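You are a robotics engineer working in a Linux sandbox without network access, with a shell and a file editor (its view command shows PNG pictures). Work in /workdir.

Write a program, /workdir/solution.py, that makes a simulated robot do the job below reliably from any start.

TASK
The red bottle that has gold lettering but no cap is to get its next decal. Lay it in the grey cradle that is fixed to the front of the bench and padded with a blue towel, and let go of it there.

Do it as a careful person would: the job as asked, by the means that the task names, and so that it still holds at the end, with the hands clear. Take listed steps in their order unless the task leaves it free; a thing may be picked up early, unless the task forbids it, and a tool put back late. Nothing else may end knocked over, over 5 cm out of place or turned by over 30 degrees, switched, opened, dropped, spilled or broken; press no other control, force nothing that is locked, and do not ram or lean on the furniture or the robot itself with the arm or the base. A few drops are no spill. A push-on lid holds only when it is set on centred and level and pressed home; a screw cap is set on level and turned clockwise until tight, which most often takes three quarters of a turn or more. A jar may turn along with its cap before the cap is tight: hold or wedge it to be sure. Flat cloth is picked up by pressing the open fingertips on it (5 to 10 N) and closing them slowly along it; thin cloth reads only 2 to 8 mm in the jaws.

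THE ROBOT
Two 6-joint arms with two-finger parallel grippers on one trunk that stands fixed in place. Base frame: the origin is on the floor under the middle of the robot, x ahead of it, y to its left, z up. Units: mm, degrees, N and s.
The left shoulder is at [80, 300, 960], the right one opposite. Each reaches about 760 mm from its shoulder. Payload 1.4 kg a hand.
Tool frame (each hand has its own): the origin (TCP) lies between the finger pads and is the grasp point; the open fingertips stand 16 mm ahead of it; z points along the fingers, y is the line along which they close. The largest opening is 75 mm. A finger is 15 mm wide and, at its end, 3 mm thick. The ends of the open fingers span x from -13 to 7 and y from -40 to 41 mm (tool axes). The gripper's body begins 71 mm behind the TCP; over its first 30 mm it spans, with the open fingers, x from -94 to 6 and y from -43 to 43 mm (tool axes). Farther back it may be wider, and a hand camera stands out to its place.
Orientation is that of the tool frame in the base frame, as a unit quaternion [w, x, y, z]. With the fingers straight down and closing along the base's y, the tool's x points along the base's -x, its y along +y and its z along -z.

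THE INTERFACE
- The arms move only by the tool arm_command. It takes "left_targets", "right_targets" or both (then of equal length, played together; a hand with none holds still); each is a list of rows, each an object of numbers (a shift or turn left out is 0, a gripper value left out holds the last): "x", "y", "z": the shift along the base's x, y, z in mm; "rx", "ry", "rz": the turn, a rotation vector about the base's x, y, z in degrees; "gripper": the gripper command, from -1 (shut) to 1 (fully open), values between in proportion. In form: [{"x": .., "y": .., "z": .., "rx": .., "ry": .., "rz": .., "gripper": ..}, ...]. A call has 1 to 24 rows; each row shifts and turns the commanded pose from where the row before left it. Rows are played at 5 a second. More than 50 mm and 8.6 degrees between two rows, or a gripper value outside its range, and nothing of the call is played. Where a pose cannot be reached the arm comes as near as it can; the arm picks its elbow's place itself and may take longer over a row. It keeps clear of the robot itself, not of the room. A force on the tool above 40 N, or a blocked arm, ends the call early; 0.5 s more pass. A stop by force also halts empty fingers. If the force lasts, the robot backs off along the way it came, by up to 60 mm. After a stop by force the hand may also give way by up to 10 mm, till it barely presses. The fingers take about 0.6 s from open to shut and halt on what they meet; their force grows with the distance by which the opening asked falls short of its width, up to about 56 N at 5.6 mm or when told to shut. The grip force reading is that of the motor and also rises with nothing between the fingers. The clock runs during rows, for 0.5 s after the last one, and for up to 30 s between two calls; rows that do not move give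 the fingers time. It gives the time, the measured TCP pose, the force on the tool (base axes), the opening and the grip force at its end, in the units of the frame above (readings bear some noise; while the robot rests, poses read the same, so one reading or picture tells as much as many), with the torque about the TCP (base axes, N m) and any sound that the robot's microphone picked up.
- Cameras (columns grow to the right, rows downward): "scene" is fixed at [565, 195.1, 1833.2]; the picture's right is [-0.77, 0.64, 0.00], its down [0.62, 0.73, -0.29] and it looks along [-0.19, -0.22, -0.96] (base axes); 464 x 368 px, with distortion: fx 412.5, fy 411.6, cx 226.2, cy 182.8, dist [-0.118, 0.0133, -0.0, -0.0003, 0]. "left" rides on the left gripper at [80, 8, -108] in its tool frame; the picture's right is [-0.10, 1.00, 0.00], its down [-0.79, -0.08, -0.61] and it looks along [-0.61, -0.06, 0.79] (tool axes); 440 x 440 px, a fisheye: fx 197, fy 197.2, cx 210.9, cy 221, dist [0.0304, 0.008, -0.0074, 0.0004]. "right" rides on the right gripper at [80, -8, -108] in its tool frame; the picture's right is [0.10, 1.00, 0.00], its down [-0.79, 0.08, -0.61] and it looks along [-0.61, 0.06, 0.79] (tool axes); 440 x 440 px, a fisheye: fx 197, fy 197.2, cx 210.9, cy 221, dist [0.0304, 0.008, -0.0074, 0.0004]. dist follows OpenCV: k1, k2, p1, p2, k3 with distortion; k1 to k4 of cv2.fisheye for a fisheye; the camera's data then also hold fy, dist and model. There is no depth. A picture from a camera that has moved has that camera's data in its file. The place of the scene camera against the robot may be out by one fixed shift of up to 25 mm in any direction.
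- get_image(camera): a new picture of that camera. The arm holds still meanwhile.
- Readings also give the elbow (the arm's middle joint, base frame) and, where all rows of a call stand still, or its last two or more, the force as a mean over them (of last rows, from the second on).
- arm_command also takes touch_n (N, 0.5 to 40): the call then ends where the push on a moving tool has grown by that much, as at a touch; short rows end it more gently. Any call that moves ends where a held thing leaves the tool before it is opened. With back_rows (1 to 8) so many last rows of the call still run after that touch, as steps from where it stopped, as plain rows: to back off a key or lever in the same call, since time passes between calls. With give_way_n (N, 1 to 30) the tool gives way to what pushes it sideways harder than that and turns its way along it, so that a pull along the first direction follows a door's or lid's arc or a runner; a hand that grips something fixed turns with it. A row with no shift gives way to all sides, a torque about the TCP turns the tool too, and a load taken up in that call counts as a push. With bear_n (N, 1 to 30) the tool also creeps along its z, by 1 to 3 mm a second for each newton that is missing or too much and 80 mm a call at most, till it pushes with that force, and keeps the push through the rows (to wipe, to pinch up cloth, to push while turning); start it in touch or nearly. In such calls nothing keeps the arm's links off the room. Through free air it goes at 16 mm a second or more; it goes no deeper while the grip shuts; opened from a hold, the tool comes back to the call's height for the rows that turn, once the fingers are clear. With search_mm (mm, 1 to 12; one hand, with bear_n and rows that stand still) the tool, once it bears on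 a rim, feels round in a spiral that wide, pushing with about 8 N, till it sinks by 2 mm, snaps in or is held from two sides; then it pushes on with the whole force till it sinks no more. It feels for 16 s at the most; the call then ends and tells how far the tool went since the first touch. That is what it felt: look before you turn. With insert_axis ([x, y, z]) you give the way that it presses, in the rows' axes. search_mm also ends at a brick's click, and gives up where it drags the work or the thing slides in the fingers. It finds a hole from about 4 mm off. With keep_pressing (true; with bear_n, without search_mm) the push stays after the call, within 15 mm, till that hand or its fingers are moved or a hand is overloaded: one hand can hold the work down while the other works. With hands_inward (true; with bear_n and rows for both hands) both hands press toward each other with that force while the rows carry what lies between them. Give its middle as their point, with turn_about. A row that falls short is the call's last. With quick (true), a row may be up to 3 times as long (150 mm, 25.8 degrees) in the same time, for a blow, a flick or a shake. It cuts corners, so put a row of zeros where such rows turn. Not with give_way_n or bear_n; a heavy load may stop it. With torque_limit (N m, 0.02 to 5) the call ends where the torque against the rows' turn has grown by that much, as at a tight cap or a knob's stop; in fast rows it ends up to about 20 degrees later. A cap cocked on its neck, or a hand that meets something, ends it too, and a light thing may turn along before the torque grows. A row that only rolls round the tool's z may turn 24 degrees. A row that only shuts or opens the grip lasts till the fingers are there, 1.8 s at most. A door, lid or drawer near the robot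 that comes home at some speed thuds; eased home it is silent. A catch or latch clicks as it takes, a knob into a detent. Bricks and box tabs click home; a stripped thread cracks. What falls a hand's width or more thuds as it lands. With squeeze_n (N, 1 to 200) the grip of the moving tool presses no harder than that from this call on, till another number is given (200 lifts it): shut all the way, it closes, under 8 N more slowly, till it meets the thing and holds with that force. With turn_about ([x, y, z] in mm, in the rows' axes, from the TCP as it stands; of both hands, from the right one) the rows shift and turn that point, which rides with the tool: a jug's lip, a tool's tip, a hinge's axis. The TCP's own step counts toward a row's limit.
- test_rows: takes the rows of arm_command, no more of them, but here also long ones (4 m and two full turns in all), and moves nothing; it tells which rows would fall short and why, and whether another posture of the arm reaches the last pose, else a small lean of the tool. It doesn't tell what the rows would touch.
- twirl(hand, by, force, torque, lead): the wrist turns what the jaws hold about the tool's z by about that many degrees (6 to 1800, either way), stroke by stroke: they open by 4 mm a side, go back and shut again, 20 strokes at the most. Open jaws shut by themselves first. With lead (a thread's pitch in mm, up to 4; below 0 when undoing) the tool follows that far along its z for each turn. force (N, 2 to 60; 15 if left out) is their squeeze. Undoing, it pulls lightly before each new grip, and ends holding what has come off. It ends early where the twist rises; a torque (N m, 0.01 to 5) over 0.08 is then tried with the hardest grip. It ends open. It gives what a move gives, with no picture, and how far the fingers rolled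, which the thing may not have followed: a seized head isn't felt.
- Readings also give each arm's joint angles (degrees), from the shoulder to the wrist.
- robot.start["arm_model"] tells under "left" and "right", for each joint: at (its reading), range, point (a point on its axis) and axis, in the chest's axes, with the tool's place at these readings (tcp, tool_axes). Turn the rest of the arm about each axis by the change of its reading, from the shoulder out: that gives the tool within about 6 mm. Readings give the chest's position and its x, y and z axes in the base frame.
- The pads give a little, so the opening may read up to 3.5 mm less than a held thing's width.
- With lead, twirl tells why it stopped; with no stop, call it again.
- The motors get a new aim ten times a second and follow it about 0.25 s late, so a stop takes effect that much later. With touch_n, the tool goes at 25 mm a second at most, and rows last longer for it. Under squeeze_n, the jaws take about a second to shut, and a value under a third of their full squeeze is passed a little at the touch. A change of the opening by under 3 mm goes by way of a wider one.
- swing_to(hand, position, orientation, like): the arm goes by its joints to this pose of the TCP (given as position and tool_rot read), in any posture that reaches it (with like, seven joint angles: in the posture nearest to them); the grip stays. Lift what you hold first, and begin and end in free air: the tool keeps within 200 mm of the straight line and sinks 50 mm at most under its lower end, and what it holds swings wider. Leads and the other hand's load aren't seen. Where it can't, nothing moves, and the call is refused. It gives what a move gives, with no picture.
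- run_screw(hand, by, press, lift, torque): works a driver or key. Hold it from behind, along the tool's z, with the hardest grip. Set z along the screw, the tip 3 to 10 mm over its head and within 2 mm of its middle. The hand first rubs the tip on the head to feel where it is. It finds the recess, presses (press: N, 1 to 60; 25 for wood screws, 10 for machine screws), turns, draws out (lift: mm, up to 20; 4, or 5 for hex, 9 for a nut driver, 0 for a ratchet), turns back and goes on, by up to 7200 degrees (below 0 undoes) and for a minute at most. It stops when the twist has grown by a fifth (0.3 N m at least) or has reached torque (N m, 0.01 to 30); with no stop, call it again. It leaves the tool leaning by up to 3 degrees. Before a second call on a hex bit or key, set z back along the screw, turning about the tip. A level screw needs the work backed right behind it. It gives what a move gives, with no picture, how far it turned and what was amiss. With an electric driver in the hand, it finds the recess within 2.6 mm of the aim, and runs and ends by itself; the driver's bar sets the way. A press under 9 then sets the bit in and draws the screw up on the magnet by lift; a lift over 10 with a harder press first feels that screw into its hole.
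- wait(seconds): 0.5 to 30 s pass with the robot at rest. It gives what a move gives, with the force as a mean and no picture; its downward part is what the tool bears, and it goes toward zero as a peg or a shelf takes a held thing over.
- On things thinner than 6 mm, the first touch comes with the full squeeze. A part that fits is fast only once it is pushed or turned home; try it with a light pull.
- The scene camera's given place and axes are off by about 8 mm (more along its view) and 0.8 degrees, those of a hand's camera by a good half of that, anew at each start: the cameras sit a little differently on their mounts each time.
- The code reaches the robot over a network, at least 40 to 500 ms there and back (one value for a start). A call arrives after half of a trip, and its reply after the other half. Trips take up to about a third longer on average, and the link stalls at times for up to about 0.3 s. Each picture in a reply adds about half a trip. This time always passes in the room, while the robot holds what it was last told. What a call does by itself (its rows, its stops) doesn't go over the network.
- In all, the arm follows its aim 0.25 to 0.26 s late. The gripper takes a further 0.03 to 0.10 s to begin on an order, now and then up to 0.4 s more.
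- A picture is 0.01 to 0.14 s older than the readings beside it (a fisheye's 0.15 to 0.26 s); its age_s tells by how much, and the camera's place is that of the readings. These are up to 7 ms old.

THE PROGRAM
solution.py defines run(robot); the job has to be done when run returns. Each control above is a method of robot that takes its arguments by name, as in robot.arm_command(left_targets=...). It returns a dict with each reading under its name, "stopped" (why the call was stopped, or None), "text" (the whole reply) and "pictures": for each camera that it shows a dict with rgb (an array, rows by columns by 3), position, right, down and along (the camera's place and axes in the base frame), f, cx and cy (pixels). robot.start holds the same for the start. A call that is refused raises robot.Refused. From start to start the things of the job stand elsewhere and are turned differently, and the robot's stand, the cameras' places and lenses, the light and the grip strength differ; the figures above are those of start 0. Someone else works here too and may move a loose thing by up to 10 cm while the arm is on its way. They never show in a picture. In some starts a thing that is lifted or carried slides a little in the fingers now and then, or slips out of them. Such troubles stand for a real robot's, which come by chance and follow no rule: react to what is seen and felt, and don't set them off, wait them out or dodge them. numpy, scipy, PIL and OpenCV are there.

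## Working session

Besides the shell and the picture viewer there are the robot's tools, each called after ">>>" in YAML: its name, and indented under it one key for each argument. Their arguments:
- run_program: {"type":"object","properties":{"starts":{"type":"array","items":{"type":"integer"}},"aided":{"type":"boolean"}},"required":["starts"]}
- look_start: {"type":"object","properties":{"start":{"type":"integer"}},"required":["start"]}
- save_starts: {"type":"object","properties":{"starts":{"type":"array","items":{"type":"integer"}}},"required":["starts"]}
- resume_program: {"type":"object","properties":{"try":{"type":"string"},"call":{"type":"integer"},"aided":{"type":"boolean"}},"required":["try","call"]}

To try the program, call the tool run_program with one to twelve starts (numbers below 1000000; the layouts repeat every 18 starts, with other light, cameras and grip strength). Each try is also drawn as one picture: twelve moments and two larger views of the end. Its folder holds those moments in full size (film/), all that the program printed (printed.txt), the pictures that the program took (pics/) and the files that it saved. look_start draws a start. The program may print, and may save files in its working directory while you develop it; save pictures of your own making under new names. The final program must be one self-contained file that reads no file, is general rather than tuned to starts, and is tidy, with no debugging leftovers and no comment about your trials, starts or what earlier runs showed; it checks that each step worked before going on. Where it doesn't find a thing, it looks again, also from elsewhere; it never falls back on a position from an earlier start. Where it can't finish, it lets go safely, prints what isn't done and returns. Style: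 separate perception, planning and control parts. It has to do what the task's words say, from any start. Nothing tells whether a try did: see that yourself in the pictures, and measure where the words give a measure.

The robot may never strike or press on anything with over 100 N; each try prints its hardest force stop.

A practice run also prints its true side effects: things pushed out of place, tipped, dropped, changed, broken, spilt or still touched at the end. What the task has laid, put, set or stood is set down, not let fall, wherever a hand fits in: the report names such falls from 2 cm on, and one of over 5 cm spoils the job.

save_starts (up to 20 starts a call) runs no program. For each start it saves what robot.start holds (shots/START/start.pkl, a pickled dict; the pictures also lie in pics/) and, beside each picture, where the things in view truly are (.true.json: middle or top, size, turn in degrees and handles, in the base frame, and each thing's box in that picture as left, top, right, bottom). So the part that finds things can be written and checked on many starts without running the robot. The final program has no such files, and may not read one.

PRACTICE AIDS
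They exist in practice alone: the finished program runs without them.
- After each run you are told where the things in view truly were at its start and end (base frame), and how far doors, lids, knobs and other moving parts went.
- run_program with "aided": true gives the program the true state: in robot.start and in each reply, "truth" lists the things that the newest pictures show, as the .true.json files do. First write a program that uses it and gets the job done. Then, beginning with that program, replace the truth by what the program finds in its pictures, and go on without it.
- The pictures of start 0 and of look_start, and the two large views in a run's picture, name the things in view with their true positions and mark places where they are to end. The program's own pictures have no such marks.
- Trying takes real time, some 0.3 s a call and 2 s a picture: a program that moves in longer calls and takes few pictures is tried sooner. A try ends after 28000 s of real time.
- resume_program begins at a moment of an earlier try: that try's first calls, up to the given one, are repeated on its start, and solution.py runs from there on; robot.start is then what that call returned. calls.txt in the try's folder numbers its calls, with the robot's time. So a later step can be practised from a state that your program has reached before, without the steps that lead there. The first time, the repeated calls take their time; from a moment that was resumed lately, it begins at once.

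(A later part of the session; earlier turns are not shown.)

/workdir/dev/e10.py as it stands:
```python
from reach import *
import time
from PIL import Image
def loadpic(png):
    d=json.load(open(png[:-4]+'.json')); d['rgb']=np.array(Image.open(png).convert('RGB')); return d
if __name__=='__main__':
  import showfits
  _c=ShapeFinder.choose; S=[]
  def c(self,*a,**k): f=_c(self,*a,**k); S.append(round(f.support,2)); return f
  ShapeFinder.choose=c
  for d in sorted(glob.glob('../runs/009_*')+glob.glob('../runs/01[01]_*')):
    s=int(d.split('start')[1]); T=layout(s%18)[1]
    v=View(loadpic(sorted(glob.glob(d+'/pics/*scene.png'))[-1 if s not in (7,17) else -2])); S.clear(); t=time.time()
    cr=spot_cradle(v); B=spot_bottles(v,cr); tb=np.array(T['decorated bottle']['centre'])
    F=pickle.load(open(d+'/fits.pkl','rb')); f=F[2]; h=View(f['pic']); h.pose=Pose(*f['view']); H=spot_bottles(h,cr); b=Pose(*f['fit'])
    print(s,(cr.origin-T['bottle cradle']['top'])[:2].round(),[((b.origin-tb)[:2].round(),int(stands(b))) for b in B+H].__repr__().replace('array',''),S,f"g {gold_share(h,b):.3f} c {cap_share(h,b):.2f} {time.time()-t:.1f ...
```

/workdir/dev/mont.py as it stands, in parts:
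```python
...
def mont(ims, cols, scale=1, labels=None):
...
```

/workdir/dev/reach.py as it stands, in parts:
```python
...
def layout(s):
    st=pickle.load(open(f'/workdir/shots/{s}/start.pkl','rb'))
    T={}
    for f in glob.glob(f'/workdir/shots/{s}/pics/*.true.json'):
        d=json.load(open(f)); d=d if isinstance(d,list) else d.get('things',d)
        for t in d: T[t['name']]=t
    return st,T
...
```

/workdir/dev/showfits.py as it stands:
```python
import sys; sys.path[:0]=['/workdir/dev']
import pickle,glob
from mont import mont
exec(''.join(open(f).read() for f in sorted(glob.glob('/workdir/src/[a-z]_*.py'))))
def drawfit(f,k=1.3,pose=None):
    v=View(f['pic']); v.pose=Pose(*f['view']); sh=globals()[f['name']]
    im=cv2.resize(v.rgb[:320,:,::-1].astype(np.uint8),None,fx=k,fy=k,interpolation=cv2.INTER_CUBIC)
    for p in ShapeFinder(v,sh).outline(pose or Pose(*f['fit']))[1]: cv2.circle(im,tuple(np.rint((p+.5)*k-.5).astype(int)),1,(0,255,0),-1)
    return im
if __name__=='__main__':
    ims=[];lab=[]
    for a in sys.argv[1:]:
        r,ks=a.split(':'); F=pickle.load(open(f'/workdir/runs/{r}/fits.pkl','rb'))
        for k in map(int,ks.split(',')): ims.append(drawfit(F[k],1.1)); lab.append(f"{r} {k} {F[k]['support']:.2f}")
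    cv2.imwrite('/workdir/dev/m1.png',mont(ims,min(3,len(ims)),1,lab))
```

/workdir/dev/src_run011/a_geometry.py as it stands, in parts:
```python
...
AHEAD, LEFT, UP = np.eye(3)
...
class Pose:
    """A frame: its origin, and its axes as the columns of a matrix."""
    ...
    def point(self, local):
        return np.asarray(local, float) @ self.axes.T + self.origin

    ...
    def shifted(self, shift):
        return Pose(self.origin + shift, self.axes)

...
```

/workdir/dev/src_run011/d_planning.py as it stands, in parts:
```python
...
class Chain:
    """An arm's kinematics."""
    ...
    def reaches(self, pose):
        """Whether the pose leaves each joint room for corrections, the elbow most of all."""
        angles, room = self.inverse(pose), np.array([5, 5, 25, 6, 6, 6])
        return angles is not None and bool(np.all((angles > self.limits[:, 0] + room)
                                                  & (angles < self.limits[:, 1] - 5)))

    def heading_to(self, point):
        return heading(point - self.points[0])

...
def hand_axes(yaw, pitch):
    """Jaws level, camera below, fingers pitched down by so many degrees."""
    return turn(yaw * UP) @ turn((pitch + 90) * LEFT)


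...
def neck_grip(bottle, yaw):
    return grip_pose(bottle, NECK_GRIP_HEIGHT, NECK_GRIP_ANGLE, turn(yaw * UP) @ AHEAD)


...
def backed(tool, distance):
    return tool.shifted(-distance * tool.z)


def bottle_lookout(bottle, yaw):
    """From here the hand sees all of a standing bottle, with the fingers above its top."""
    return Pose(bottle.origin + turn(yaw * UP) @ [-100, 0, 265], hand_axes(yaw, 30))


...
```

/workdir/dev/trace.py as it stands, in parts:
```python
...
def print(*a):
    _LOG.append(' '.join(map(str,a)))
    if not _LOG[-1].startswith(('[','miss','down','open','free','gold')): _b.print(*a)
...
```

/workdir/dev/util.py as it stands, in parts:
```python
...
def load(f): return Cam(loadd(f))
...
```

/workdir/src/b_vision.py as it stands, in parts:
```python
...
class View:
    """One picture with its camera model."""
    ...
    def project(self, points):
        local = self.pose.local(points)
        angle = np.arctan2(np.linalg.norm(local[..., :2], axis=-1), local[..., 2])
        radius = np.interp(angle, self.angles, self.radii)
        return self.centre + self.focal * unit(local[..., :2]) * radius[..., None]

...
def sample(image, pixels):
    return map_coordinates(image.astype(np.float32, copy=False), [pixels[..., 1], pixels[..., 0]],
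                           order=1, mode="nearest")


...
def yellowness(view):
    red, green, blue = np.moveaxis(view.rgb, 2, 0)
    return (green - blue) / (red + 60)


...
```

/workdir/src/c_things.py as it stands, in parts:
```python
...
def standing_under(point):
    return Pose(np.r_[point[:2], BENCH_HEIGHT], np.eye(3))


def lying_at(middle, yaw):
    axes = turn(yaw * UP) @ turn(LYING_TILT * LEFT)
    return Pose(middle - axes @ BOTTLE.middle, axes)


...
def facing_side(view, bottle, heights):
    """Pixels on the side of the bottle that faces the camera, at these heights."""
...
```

View /workdir/start0/pics/000_scene.png

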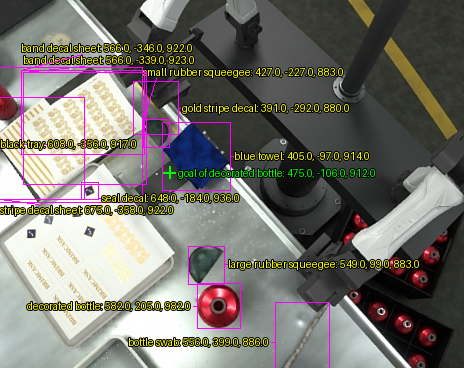

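View /workdir/runs/011_start102/film.png

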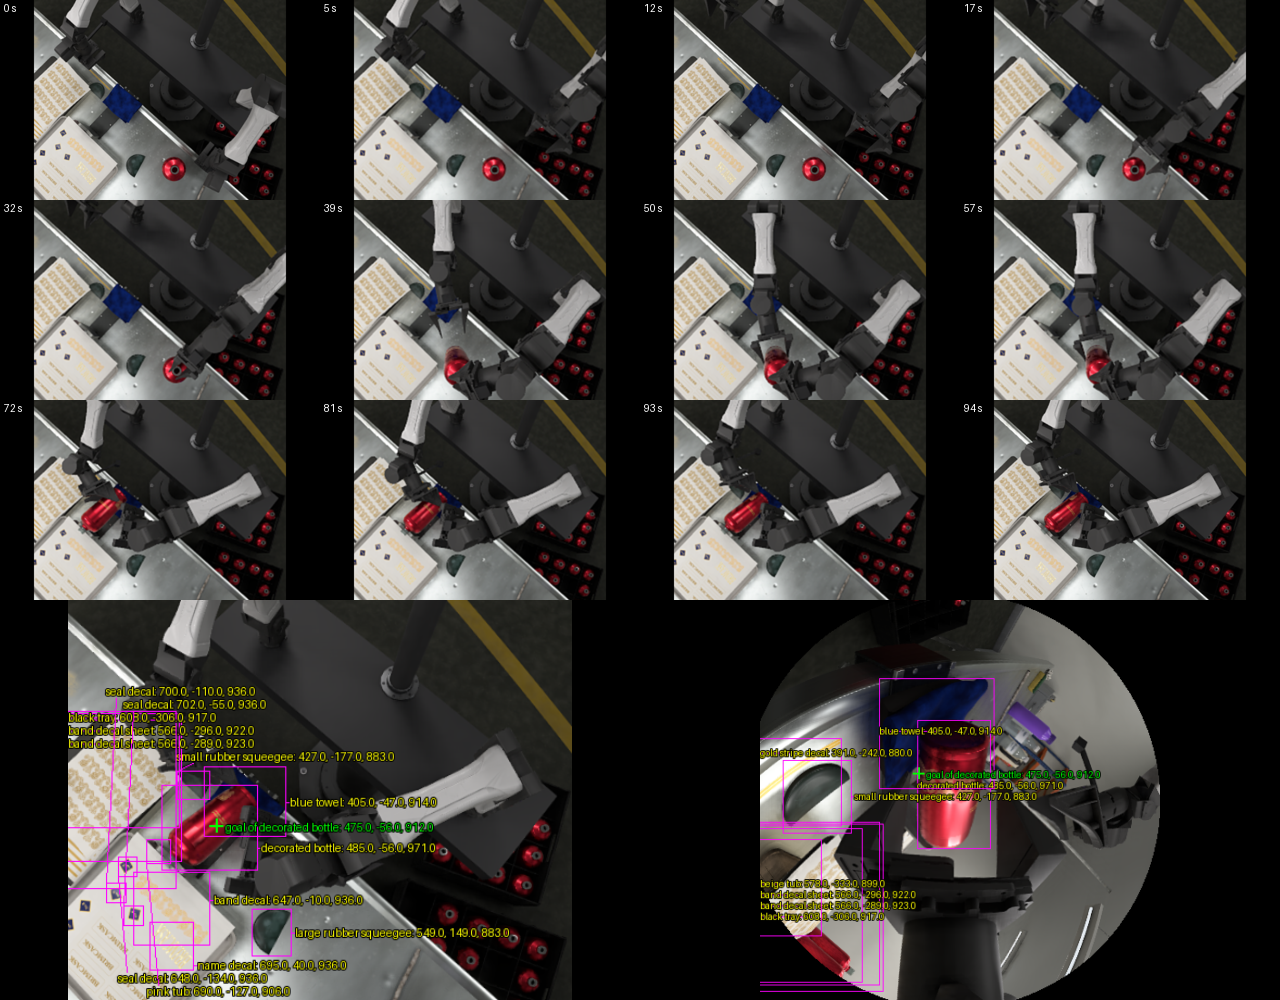

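```bash
cd /workdir/dev && python3 - <<'E'
from reach import *
for s in range(18):
    st,T=layout(s)
    top=np.array(T['bottle cradle']['top'])
    print(s,'cr',top[:2],'bottle',T['decorated bottle']['centre'][:2],'rel',(np.array(T['decorated bottle']['centre'])-top)[:2],'yaw',T['decorated bottle'].get('yaw'))
st,T=layout(0)
top=np.array(T['bottle cradle']['top'])
allT={}
for s in range(18):
    st,T=layout(s); top=np.array(T['bottle cradle']['top'])
    for n,t in T.items():
        p=np.array(t.get('centre',t.get('top')))-top*[1,1,0]
        allT.setdefault(n,[]).append((p,t.get('size')))
for n,v in allT.items():
    P=np.array([x[0] for x in v]); print(n,len(v),P.min(0),P.max(0),v[0][1])
E
```

```text
0 cr [ 475. -106.] bottle [582.0, 205.0] rel [107. 311.] yaw -18.0
1 cr [ 475. -106.] bottle [550.0, 247.0] rel [ 75. 353.] yaw 14.0
2 cr [525. -56.] bottle [660.0, 251.0] rel [135. 307.] yaw -46.0
3 cr [525.  -6.] bottle [469.0, 299.0] rel [-56. 305.] yaw 174.0
4 cr [ 425. -106.] bottle [496.0, 242.0] rel [ 71. 348.] yaw 163.0
5 cr [525. -56.] bottle [620.0, 310.0] rel [ 95. 366.] yaw 176.0
6 cr [475. -56.] bottle [524.0, 254.0] rel [ 49. 310.] yaw -92.0
7 cr [525.  -6.] bottle [622.0, 323.0] rel [ 97. 329.] yaw -74.0
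8 cr [ 475. -106.] bottle [498.0, 260.0] rel [ 23. 366.] yaw -3.0
9 cr [525.  -6.] bottle [661.0, 304.0] rel [136. 310.] yaw 96.0
10 cr [ 475. -106.] bottle [412.0, 217.0] rel [-63. 323.] yaw 155.0
11 cr [525. -56.] bottle [518.0, 253.0] rel [ -7. 309.] yaw -87.0
12 cr [475. -56.] bottle [456.0, 268.0] rel [-19. 324.] yaw 92.0
13 cr [575. -56.] bottle [547.0, 242.0] rel [-28. 298.] yaw 2.0
14 cr [525. -56.] bottle [539.0, 269.0] rel [ 14. 325.] yaw 38.0
15 cr [525. -56.] bottle [470.0, 291.0] rel [-55. 347.] yaw -33.0
16 cr [425. -56.] bottle [482.0, 291.0] rel [ 57. 347.] yaw 92.0
17 cr [475. -56.] bottle [419.0, 239.0] rel [-56. 295.] yaw 62.0
decorated bottle 18 [-63. 295. 982.] [136. 366. 982.] [82.0, 82.0, 204.0]
bottle cradle 18 [  0.   0. 912.] [  0.   0. 912.] [90.0, 220.0]
gold stripe decal 18 [ -84. -186.  880.] [ -84. -186.  880.] None
small rubber squeegee 18 [ -48. -121.  883.] [ -48. -121.  883.] [50.0, 81.0, 5.0]
blue towel 18 [-70.   9. 914.] [-70.   9. 914.] None
band decal sheet 18 [  91. -240.  922.] [  91. -233.  923.] None
beige tub 18 [ 103. -277.  899.] [ 103. -277.  899.] [170.0, 240.0, 38.0]
black tray 18 [ 133. -250.  917.] [ 133. -250.  917.] [236.0, 310.0, 9.0]
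large rubber squeegee 16 [ 74. 205. 883.] [ 74. 205. 883.] [57.0, 94.0, 5.0]
bottle swab 18 [ 81. 505. 886.] [ 81. 505. 886.] [368.0, 72.0, 15.0]
sponge 18 [-35. 706. 896.] [-35. 706. 896.] None
wipe sachet 14 [144. 562. 882.] [144. 562. 882.] None
drinking flask 14 [100. 621. 989.] [100. 621. 989.] [68.0, 68.0, 218.0]
seal decal 13 [173. -78. 936.] [225. -54. 936.] None
stripe decal sheet 17 [ 200. -252.  922.] [ 200. -252.  922.] None
pink tub 3 [215. -71. 906.] [215. -71. 906.] [92.0, 200.0, 52.0]
wad of backing paper 2 [-54. 934. 898.] [-54. 934. 898.] [66.0, 52.0, 36.0]
lid 2 [ 100.  621. 1090.] [ 100.  621. 1090.] [46.0, 46.0, 22.0]
bench scale 1 [  25. -739.  889.] [  25. -739.  889.] [170.0, 220.0, 18.0]
```

```bash
cd /workdir/dev && cat mont.py && python3 - <<'E'
from e10 import *
R=[]
for d in sorted(glob.glob('../runs/009_*')+glob.glob('../runs/01[01]_*')):
    F=pickle.load(open(d+'/fits.pkl','rb'))
    o=[]
    for k in (2,3):
        f=F[k]; h=View(f['pic']); h.pose=Pose(*f['view']); b=Pose(*f['fit'])
        t=sample(yellowness(h), facing_side(h,b,range(10,150,2)))
        o+= [np.mean(t>np.median(t)+x) for x in (0.06,0.08,0.1,0.15)]
    R.append((o[2],d,F[2])); print(d[8:],np.round(o,3).tolist())
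R.sort(key=lambda r:r[0])
ims=[]
for g,d,f in R[:6]+R[-2:]:
    h=View(f['pic']); h.pose=Pose(*f['view']); b=Pose(*f['fit']); c=h.project(b.point(100*UP)).astype(int)
    im=h.rgb[max(0,c[1]-105):c[1]+95,c[0]-60:c[0]+60,::-1].astype(np.uint8)
    ims.append(cv2.resize(im,(264,440),interpolation=cv2.INTER_CUBIC))
cv2.imwrite('m1.png',mont(ims,4,1,[f"{d[8:]} {g:.3f}" for g,d,f in R[:6]+R[-2:]]))
E
```

```text
import cv2, numpy as np, sys
def mont(ims, cols, scale=1, labels=None):
    h=max(i.shape[0] for i in ims); w=max(i.shape[1] for i in ims)
    rows=(len(ims)+cols-1)//cols
    out=np.zeros((int(h*scale)*rows,int(w*scale)*cols,3),np.uint8)
    for k,i in enumerate(ims):
        j=cv2.resize(i,(int(i.shape[1]*scale),int(i.shape[0]*scale)),interpolation=cv2.INTER_CUBIC if scale>1 else cv2.INTER_AREA)
        if labels: cv2.putText(j,str(labels[k]),(4,16),0,0.55,(0,255,255),2)
        r,c=divmod(k,cols)
        out[r*int(h*scale):r*int(h*scale)+j.shape[0],c*int(w*scale):c*int(w*scale)+j.shape[1]]=j
    return out
if __name__=='__main__':
    out,cols,scale=sys.argv[1],int(sys.argv[2]),float(sys.argv[3])
    fs=sys.argv[4:]
    cv2.imwrite(out,mont([cv2.imread(f) for f in fs],cols,scale,['/'.join(f.split('/')[-3:]).replace('pics/','').replace('.png','') for f in fs]))
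009_start1 [0.144, 0.124, 0.098, 0.027, 0.042, 0.033, 0.027, 0.005]
009_start10 [0.166, 0.132, 0.092, 0.009, 0.012, 0.007, 0.004, 0.0]
009_start13 [0.183, 0.144, 0.111, 0.022, 0.018, 0.016, 0.01, 0.0]
009_start2 [0.342, 0.282, 0.209, 0.06, 0.259, 0.238, 0.225, 0.171]
009_start4 [0.2, 0.161, 0.125, 0.023, 0.044, 0.034, 0.027, 0.013]
009_start9 [0.129, 0.103, 0.078, 0.011, 0.126, 0.102, 0.089, 0.053]
010_start11 [0.33, 0.249, 0.19, 0.04, 0.309, 0.28, 0.256, 0.165]
010_start12 [0.133, 0.1, 0.071, 0.011, 0.091, 0.078, 0.07, 0.032]
010_start14 [0.154, 0.129, 0.101, 0.025, 0.068, 0.058, 0.048, 0.014]
010_start15 [0.289, 0.234, 0.179, 0.046, 0.166, 0.162, 0.147, 0.067]
010_start16 [0.109, 0.082, 0.062, 0.0, 0.073, 0.06, 0.053, 0.019]
010_start17 [0.133, 0.111, 0.086, 0.026, 0.102, 0.092, 0.075, 0.049]
010_start3 [0.169, 0.121, 0.081, 0.006, 0.026, 0.014, 0.009, 0.001]
010_start5 [0.198, 0.15, 0.109, 0.018, 0.007, 0.001, 0.0, 0.0]
010_start6 [0.339, 0.263, 0.186, 0.032, 0.255, 0.24, 0.216, 0.125]
010_start7 [0.265, 0.212, 0.158, 0.003, 0.327, 0.295, 0.266, 0.145]
010_start8 [0.22, 0.166, 0.116, 0.019, 0.015, 0.007, 0.003, 0.0]
011_start100 [0.165, 0.132, 0.094, 0.014, 0.015, 0.008, 0.003, 0.0]
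011_start101 [0.248, 0.201, 0.15, 0.0, 0.317, 0.301, 0.272, 0.144]
011_start102 [0.089, 0.054, 0.035, 0.001, 0.092, 0.079, 0.063, 0.019]
011_start103 [0.165, 0.126, 0.085, 0.013, 0.024, 0.017, 0.008, 0.0]
011_start104 [0.148, 0.116, 0.082, 0.018, 0.05, 0.044, 0.035, 0.009]
011_start105 [0.321, 0.25, 0.192, 0.04, 0.177, 0.164, 0.145, 0.074]
011_start106 [0.116, 0.09, 0.06, 0.002, 0.116, 0.081, 0.069, 0.032]
011_start107 [0.109, 0.084, 0.059, 0.009, 0.081, 0.072, 0.066, 0.031]
```

View /workdir/dev/m1.png

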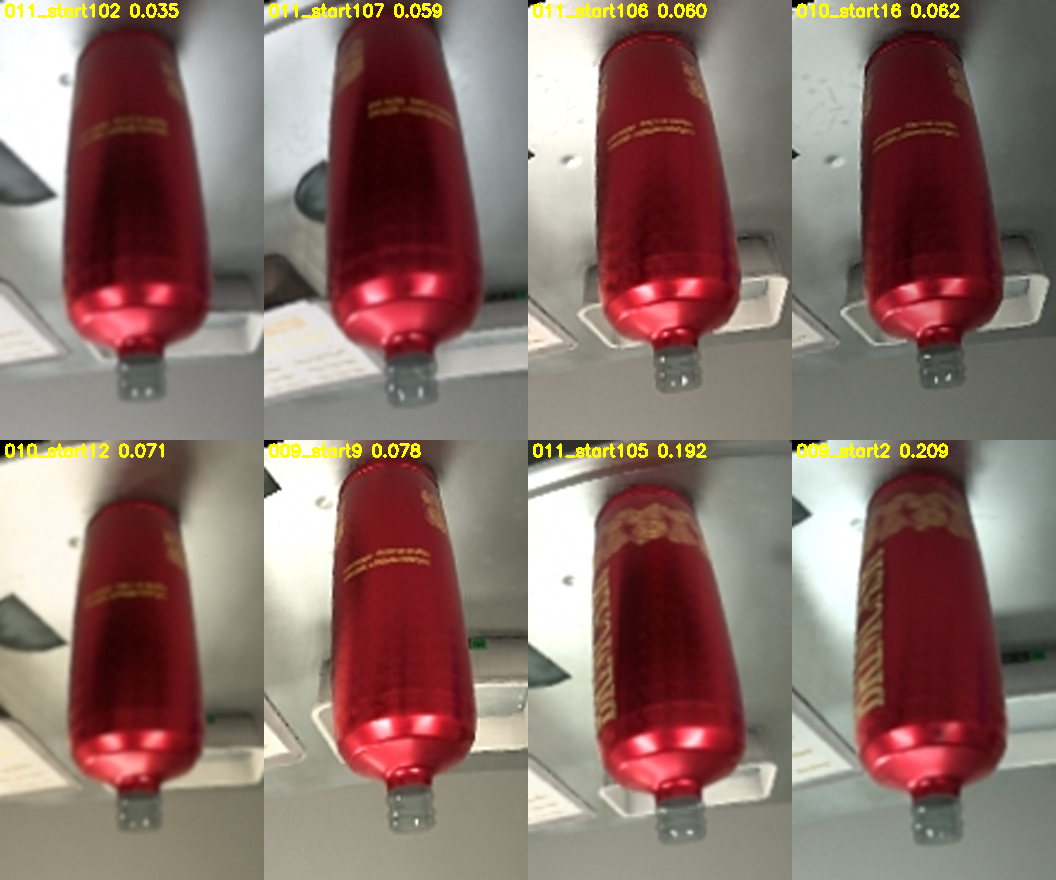

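```bash
cd /workdir/dev && python3 - <<'E'
from reach import *
st,T=layout(0)
L,R=Chain(st,'left'),Chain(st,'right'); print(L.limits.T); print(L.points); 
# standing bottle reach for moved bottles
print('standing: neck grip+backed+lookout')
for x in range(330,800,40):
    row=''
    for y in range(100,440,40):
        b=standing_under(np.array([x,y,0.])); yaw=L.heading_to(b.origin)
        row+=' '+''.join(c if ok else '.' for c,ok in zip('gbluLR',[L.reaches(neck_grip(b,yaw)),L.reaches(backed(neck_grip(b,yaw),40)),L.reaches(bottle_lookout(b,yaw)),L.reaches(neck_grip(b,yaw).shifted(90*UP)),L.reaches(bottle_lookout(b,yaw+40)),L.reaches(bottle_lookout(b,yaw-40))]))
    print(x,row)
print('lying')
for (x,y) in [(430,200),(520,200),(620,200),(700,250),(520,50),(520,380)]:
    print(x,y)
    for h in range(0,360,30):
        b=lying_at(np.array([x,y,918.]),h); neck=b.point(196*UP); top=np.r_[b.origin[:2],880+215]
        s=''
        for yaw in (h,h+180):
            s+=' | '+''.join('%d'%(p//10%10) if L.reaches(Pose(neck,hand_axes(yaw,p))) and L.reaches(backed(Pose(neck,hand_axes(yaw,p)),60)) else '.' for p in range(20,120,10))
            s+=' '+''.join('%d'%(p//10%10) if L.reaches(Pose(top,hand_axes(yaw,p))) else '.' for p in range(20,100,10))
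        print('  ',f'{h:3d}',s)
E
```

```text
[[-148.  -88.    2.  -88.    2. -118.]
 [ 173.  118.  175.   88.  178.  118.]]
[[  60.1  300.1  919.1]
 [  80.1  300.   960. ]
 [ 116.   299.8 1221.6]
 [ 349.5  298.7 1126.4]
 [ 389.9  298.5 1052.9]
 [ 350.8  298.4 1017.1]]
standing: neck grip+backed+lookout
330  gblu.. gblu.. gblu.. gblu.. gblu.. gblu.. gblu.. gblu.. gblu..
370  gbluLR gblu.. gblu.. gblu.. gblu.. gblu.. gblu.. gblu.. gblu..
410  gbluLR gbluLR gbluLR gbluLR gblu.. gblu.. gblu.. gbluLR gbluLR
450  gbluLR gbluLR gbluLR gbluLR gbluLR gbluLR gbluLR gbluLR gbluLR
490  gbluLR gbluLR gbluLR gbluLR gbluLR gbluLR gbluLR gbluLR gbluLR
530  gbluLR gbluLR gbluLR gbluLR gbluLR gbluLR gbluLR gbluLR gbluLR
570  gbluLR gbluLR gbluLR gbluLR gbluLR gbluLR gbluLR gbluLR gbluLR
610  gblu.. gbluLR gbluLR gbluLR gbluLR gbluLR gbluLR gbluLR gbluLR
650  gblu.. gblu.. gblu.. gblu.. gblu.. gblu.. gblu.. gblu.. gblu..
690  gbl... gbl... gblu.. gblu.. gblu.. gblu.. gblu.. gblu.. gblu..
730  .b.... gb.... gbl... gbl... gbl... gbl... gbl... gbl... gbl...
770  ...... .b.... .b.... .b.... .b.... .b.... .b.... .b.... .b....
lying
430 200
     0  | 234567.... 23456... | .......... ........
    30  | 234567.... 2345.... | .......... ........
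    60  | 234567.... ........ | ........01 ........
    90  | ......890. ........ | ......8901 23......
   120  | ........01 ........ | 23456789.. 2345....
   150  | .......... ........ | 23456789.. 2345....
   180  | .......... ........ | 23456789.. 2345....
   210  | ........01 ........ | 23456789.. 2345....
   240  | ......890. ........ | ......8901 23......
   270  | 234567.... ........ | ........01 ........
   300  | 234567.... 2345.... | .......... ........
   330  | 234567.... 23456... | .......... ........
520 200
     0  | 23456..... 23456... | .......... ........
    30  | 23456..... 2345.... | .......... ........
    60  | 2345...... ........ | .......... ........
    90  | .......... ........ | .......... ........
   120  | ........01 ........ | 2345678... 23......
   150  | .......... ........ | 2345678... 234.....
   180  | .......... ........ | 2345678... 234.....
   210  | .......... ........ | 2345678... 23......
   240  | .......... ........ | .......... 2.......
   270  | 2345...... ........ | .......... ........
   300  | 23456..... 234..... | .......... ........
   330  | 23456..... 23456... | .......... ........
620 200
     0  | 23........ 2345.... | .......... ........
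    30  | 23........ 234..... | .......... ........
    60  | .......... ........ | .......... ........
    90  | .......... ........ | .......... ........
   120  | .........1 ........ | 23456..... ........
   150  | .......... ........ | 234567.... 2.......
   180  | .......... ........ | 234567.... 2.......
   210  | .......... ........ | 23456..... ........
   240  | .......... ........ | .......... ........
   270  | .......... ........ | .......... ........
   300  | 23........ 2....... | .......... ........
   330  | 23........ 2345.... | .......... ........
700 250
     0  | .......... 234..... | .......... ........
    30  | .......... 23...... | .......... ........
    60  | .......... ........ | .......... ........
    90  | .......... ........ | .......... ........
   120  | .......... ........ | .......... ........
   150  | .......... ........ | 23456..... ........
   180  | .......... ........ | 23456..... ........
   210  | .......... ........ | 2345...... ........
   240  | .......... ........ | .......... ........
   270  | .......... ........ | .......... ........
   300  | .......... ........ | .......... ........
   330  | .......... 23...... | .......... ........
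520 50
     0  | 234....... 2345.... | .......... ........
    30  | 234....... ........ | .......... ........
    60  | .......... ........ | .......... ........
    90  | .......... ........ | .......... 2.......
   120  | .......... ........ | 234567.... 2.......
   150  | .......... ........ | 2345678... 23......
   180  | .......... ........ | 2345678... 23......
   210  | .......... ........ | 2345...... 2.......
   240  | .......... ........ | .......... ........
   270  | 234....... ........ | .......... ........
   300  | 234....... 2345.... | .......... ........
   330  | 234....... 23456... | .......... ........
520 380
     0  | 23456..... 23456... | .......... ........
    30  | 23456..... 23456... | .......... ........
    60  | 23456..... 234..... | .......... ........
    90  | 2345...... ........ | .......... ........
   120  | .......... ........ | .......... 2.......
   150  | .......... ........ | 2345678... 234.....
   180  | .......... ........ | 2345678... 234.....
   210  | .......... ........ | 2345678... 234.....
   240  | ........01 ........ | 2345678... 23......
   270  | .......... ........ | .......... ........
   300  | 2345...... ........ | .........1 ........
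   330  | 23456..... 2345.... | .......... ........
```

```bash
cd /workdir && grep -h -B3 -A3 '!!' runs/010_start7/trace.txt runs/007_start0/trace.txt | cut -c1-420; tail -5 runs/010_start7/calls.txt | cut -c1-300; ls runs/007_start0/pics | grep png | tail -8
```

```text
[37] grip right_targets -1.0 -> 25.5 70.8
[38] 54.2 r to [ 514.  236. 1114.] err [ 0.5 -0.7  1.9 -0.  -0.1 -0.1] F [-2.6, -2.3, -2.9] w 70.8 58.6 load 0.5
[39] 55.7 l to [ 561.  283. 1247.] err [-0.9  0.1  0.6  0.2  0.1  0.1] F [6.7, 2.0, 4.0] w 25.5 59.0 load 0.5
   !! stopped in row 7 (right hand): the arm was blocked; the commanded pose is now the measured one ['stops so far: 1', 'stopped in row 7 (right hand): the arm was blocked; the commanded pose is now the measured one']
[40] 58.3 r to [ 514.  236. 1114.] err [-1.9  0.  -5.6 -0.6  1.3  0.4] F [-1.1, -1.2, -0.7] w 70.8 59.2 load 1.0
TROUBLE the right arm was stopped: stopped in row 7 (right hand): the arm was blocked; the commanded pose is now the measured one
[41]  pic scene TRUE [532.0, 258.0, 1143.0] rel [  7. 264. 263.] tilt 23 yaw -98.0
37 52.2 s arm_command
38 54.2 s arm_command
39 55.7 s arm_command
40 58.3 s arm_command
41 58.4 s get_image
034_right.png
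041_right.png
044_right.png
058_left.png
059_left.png
063_left.png
067_left.png
068_scene.png
```

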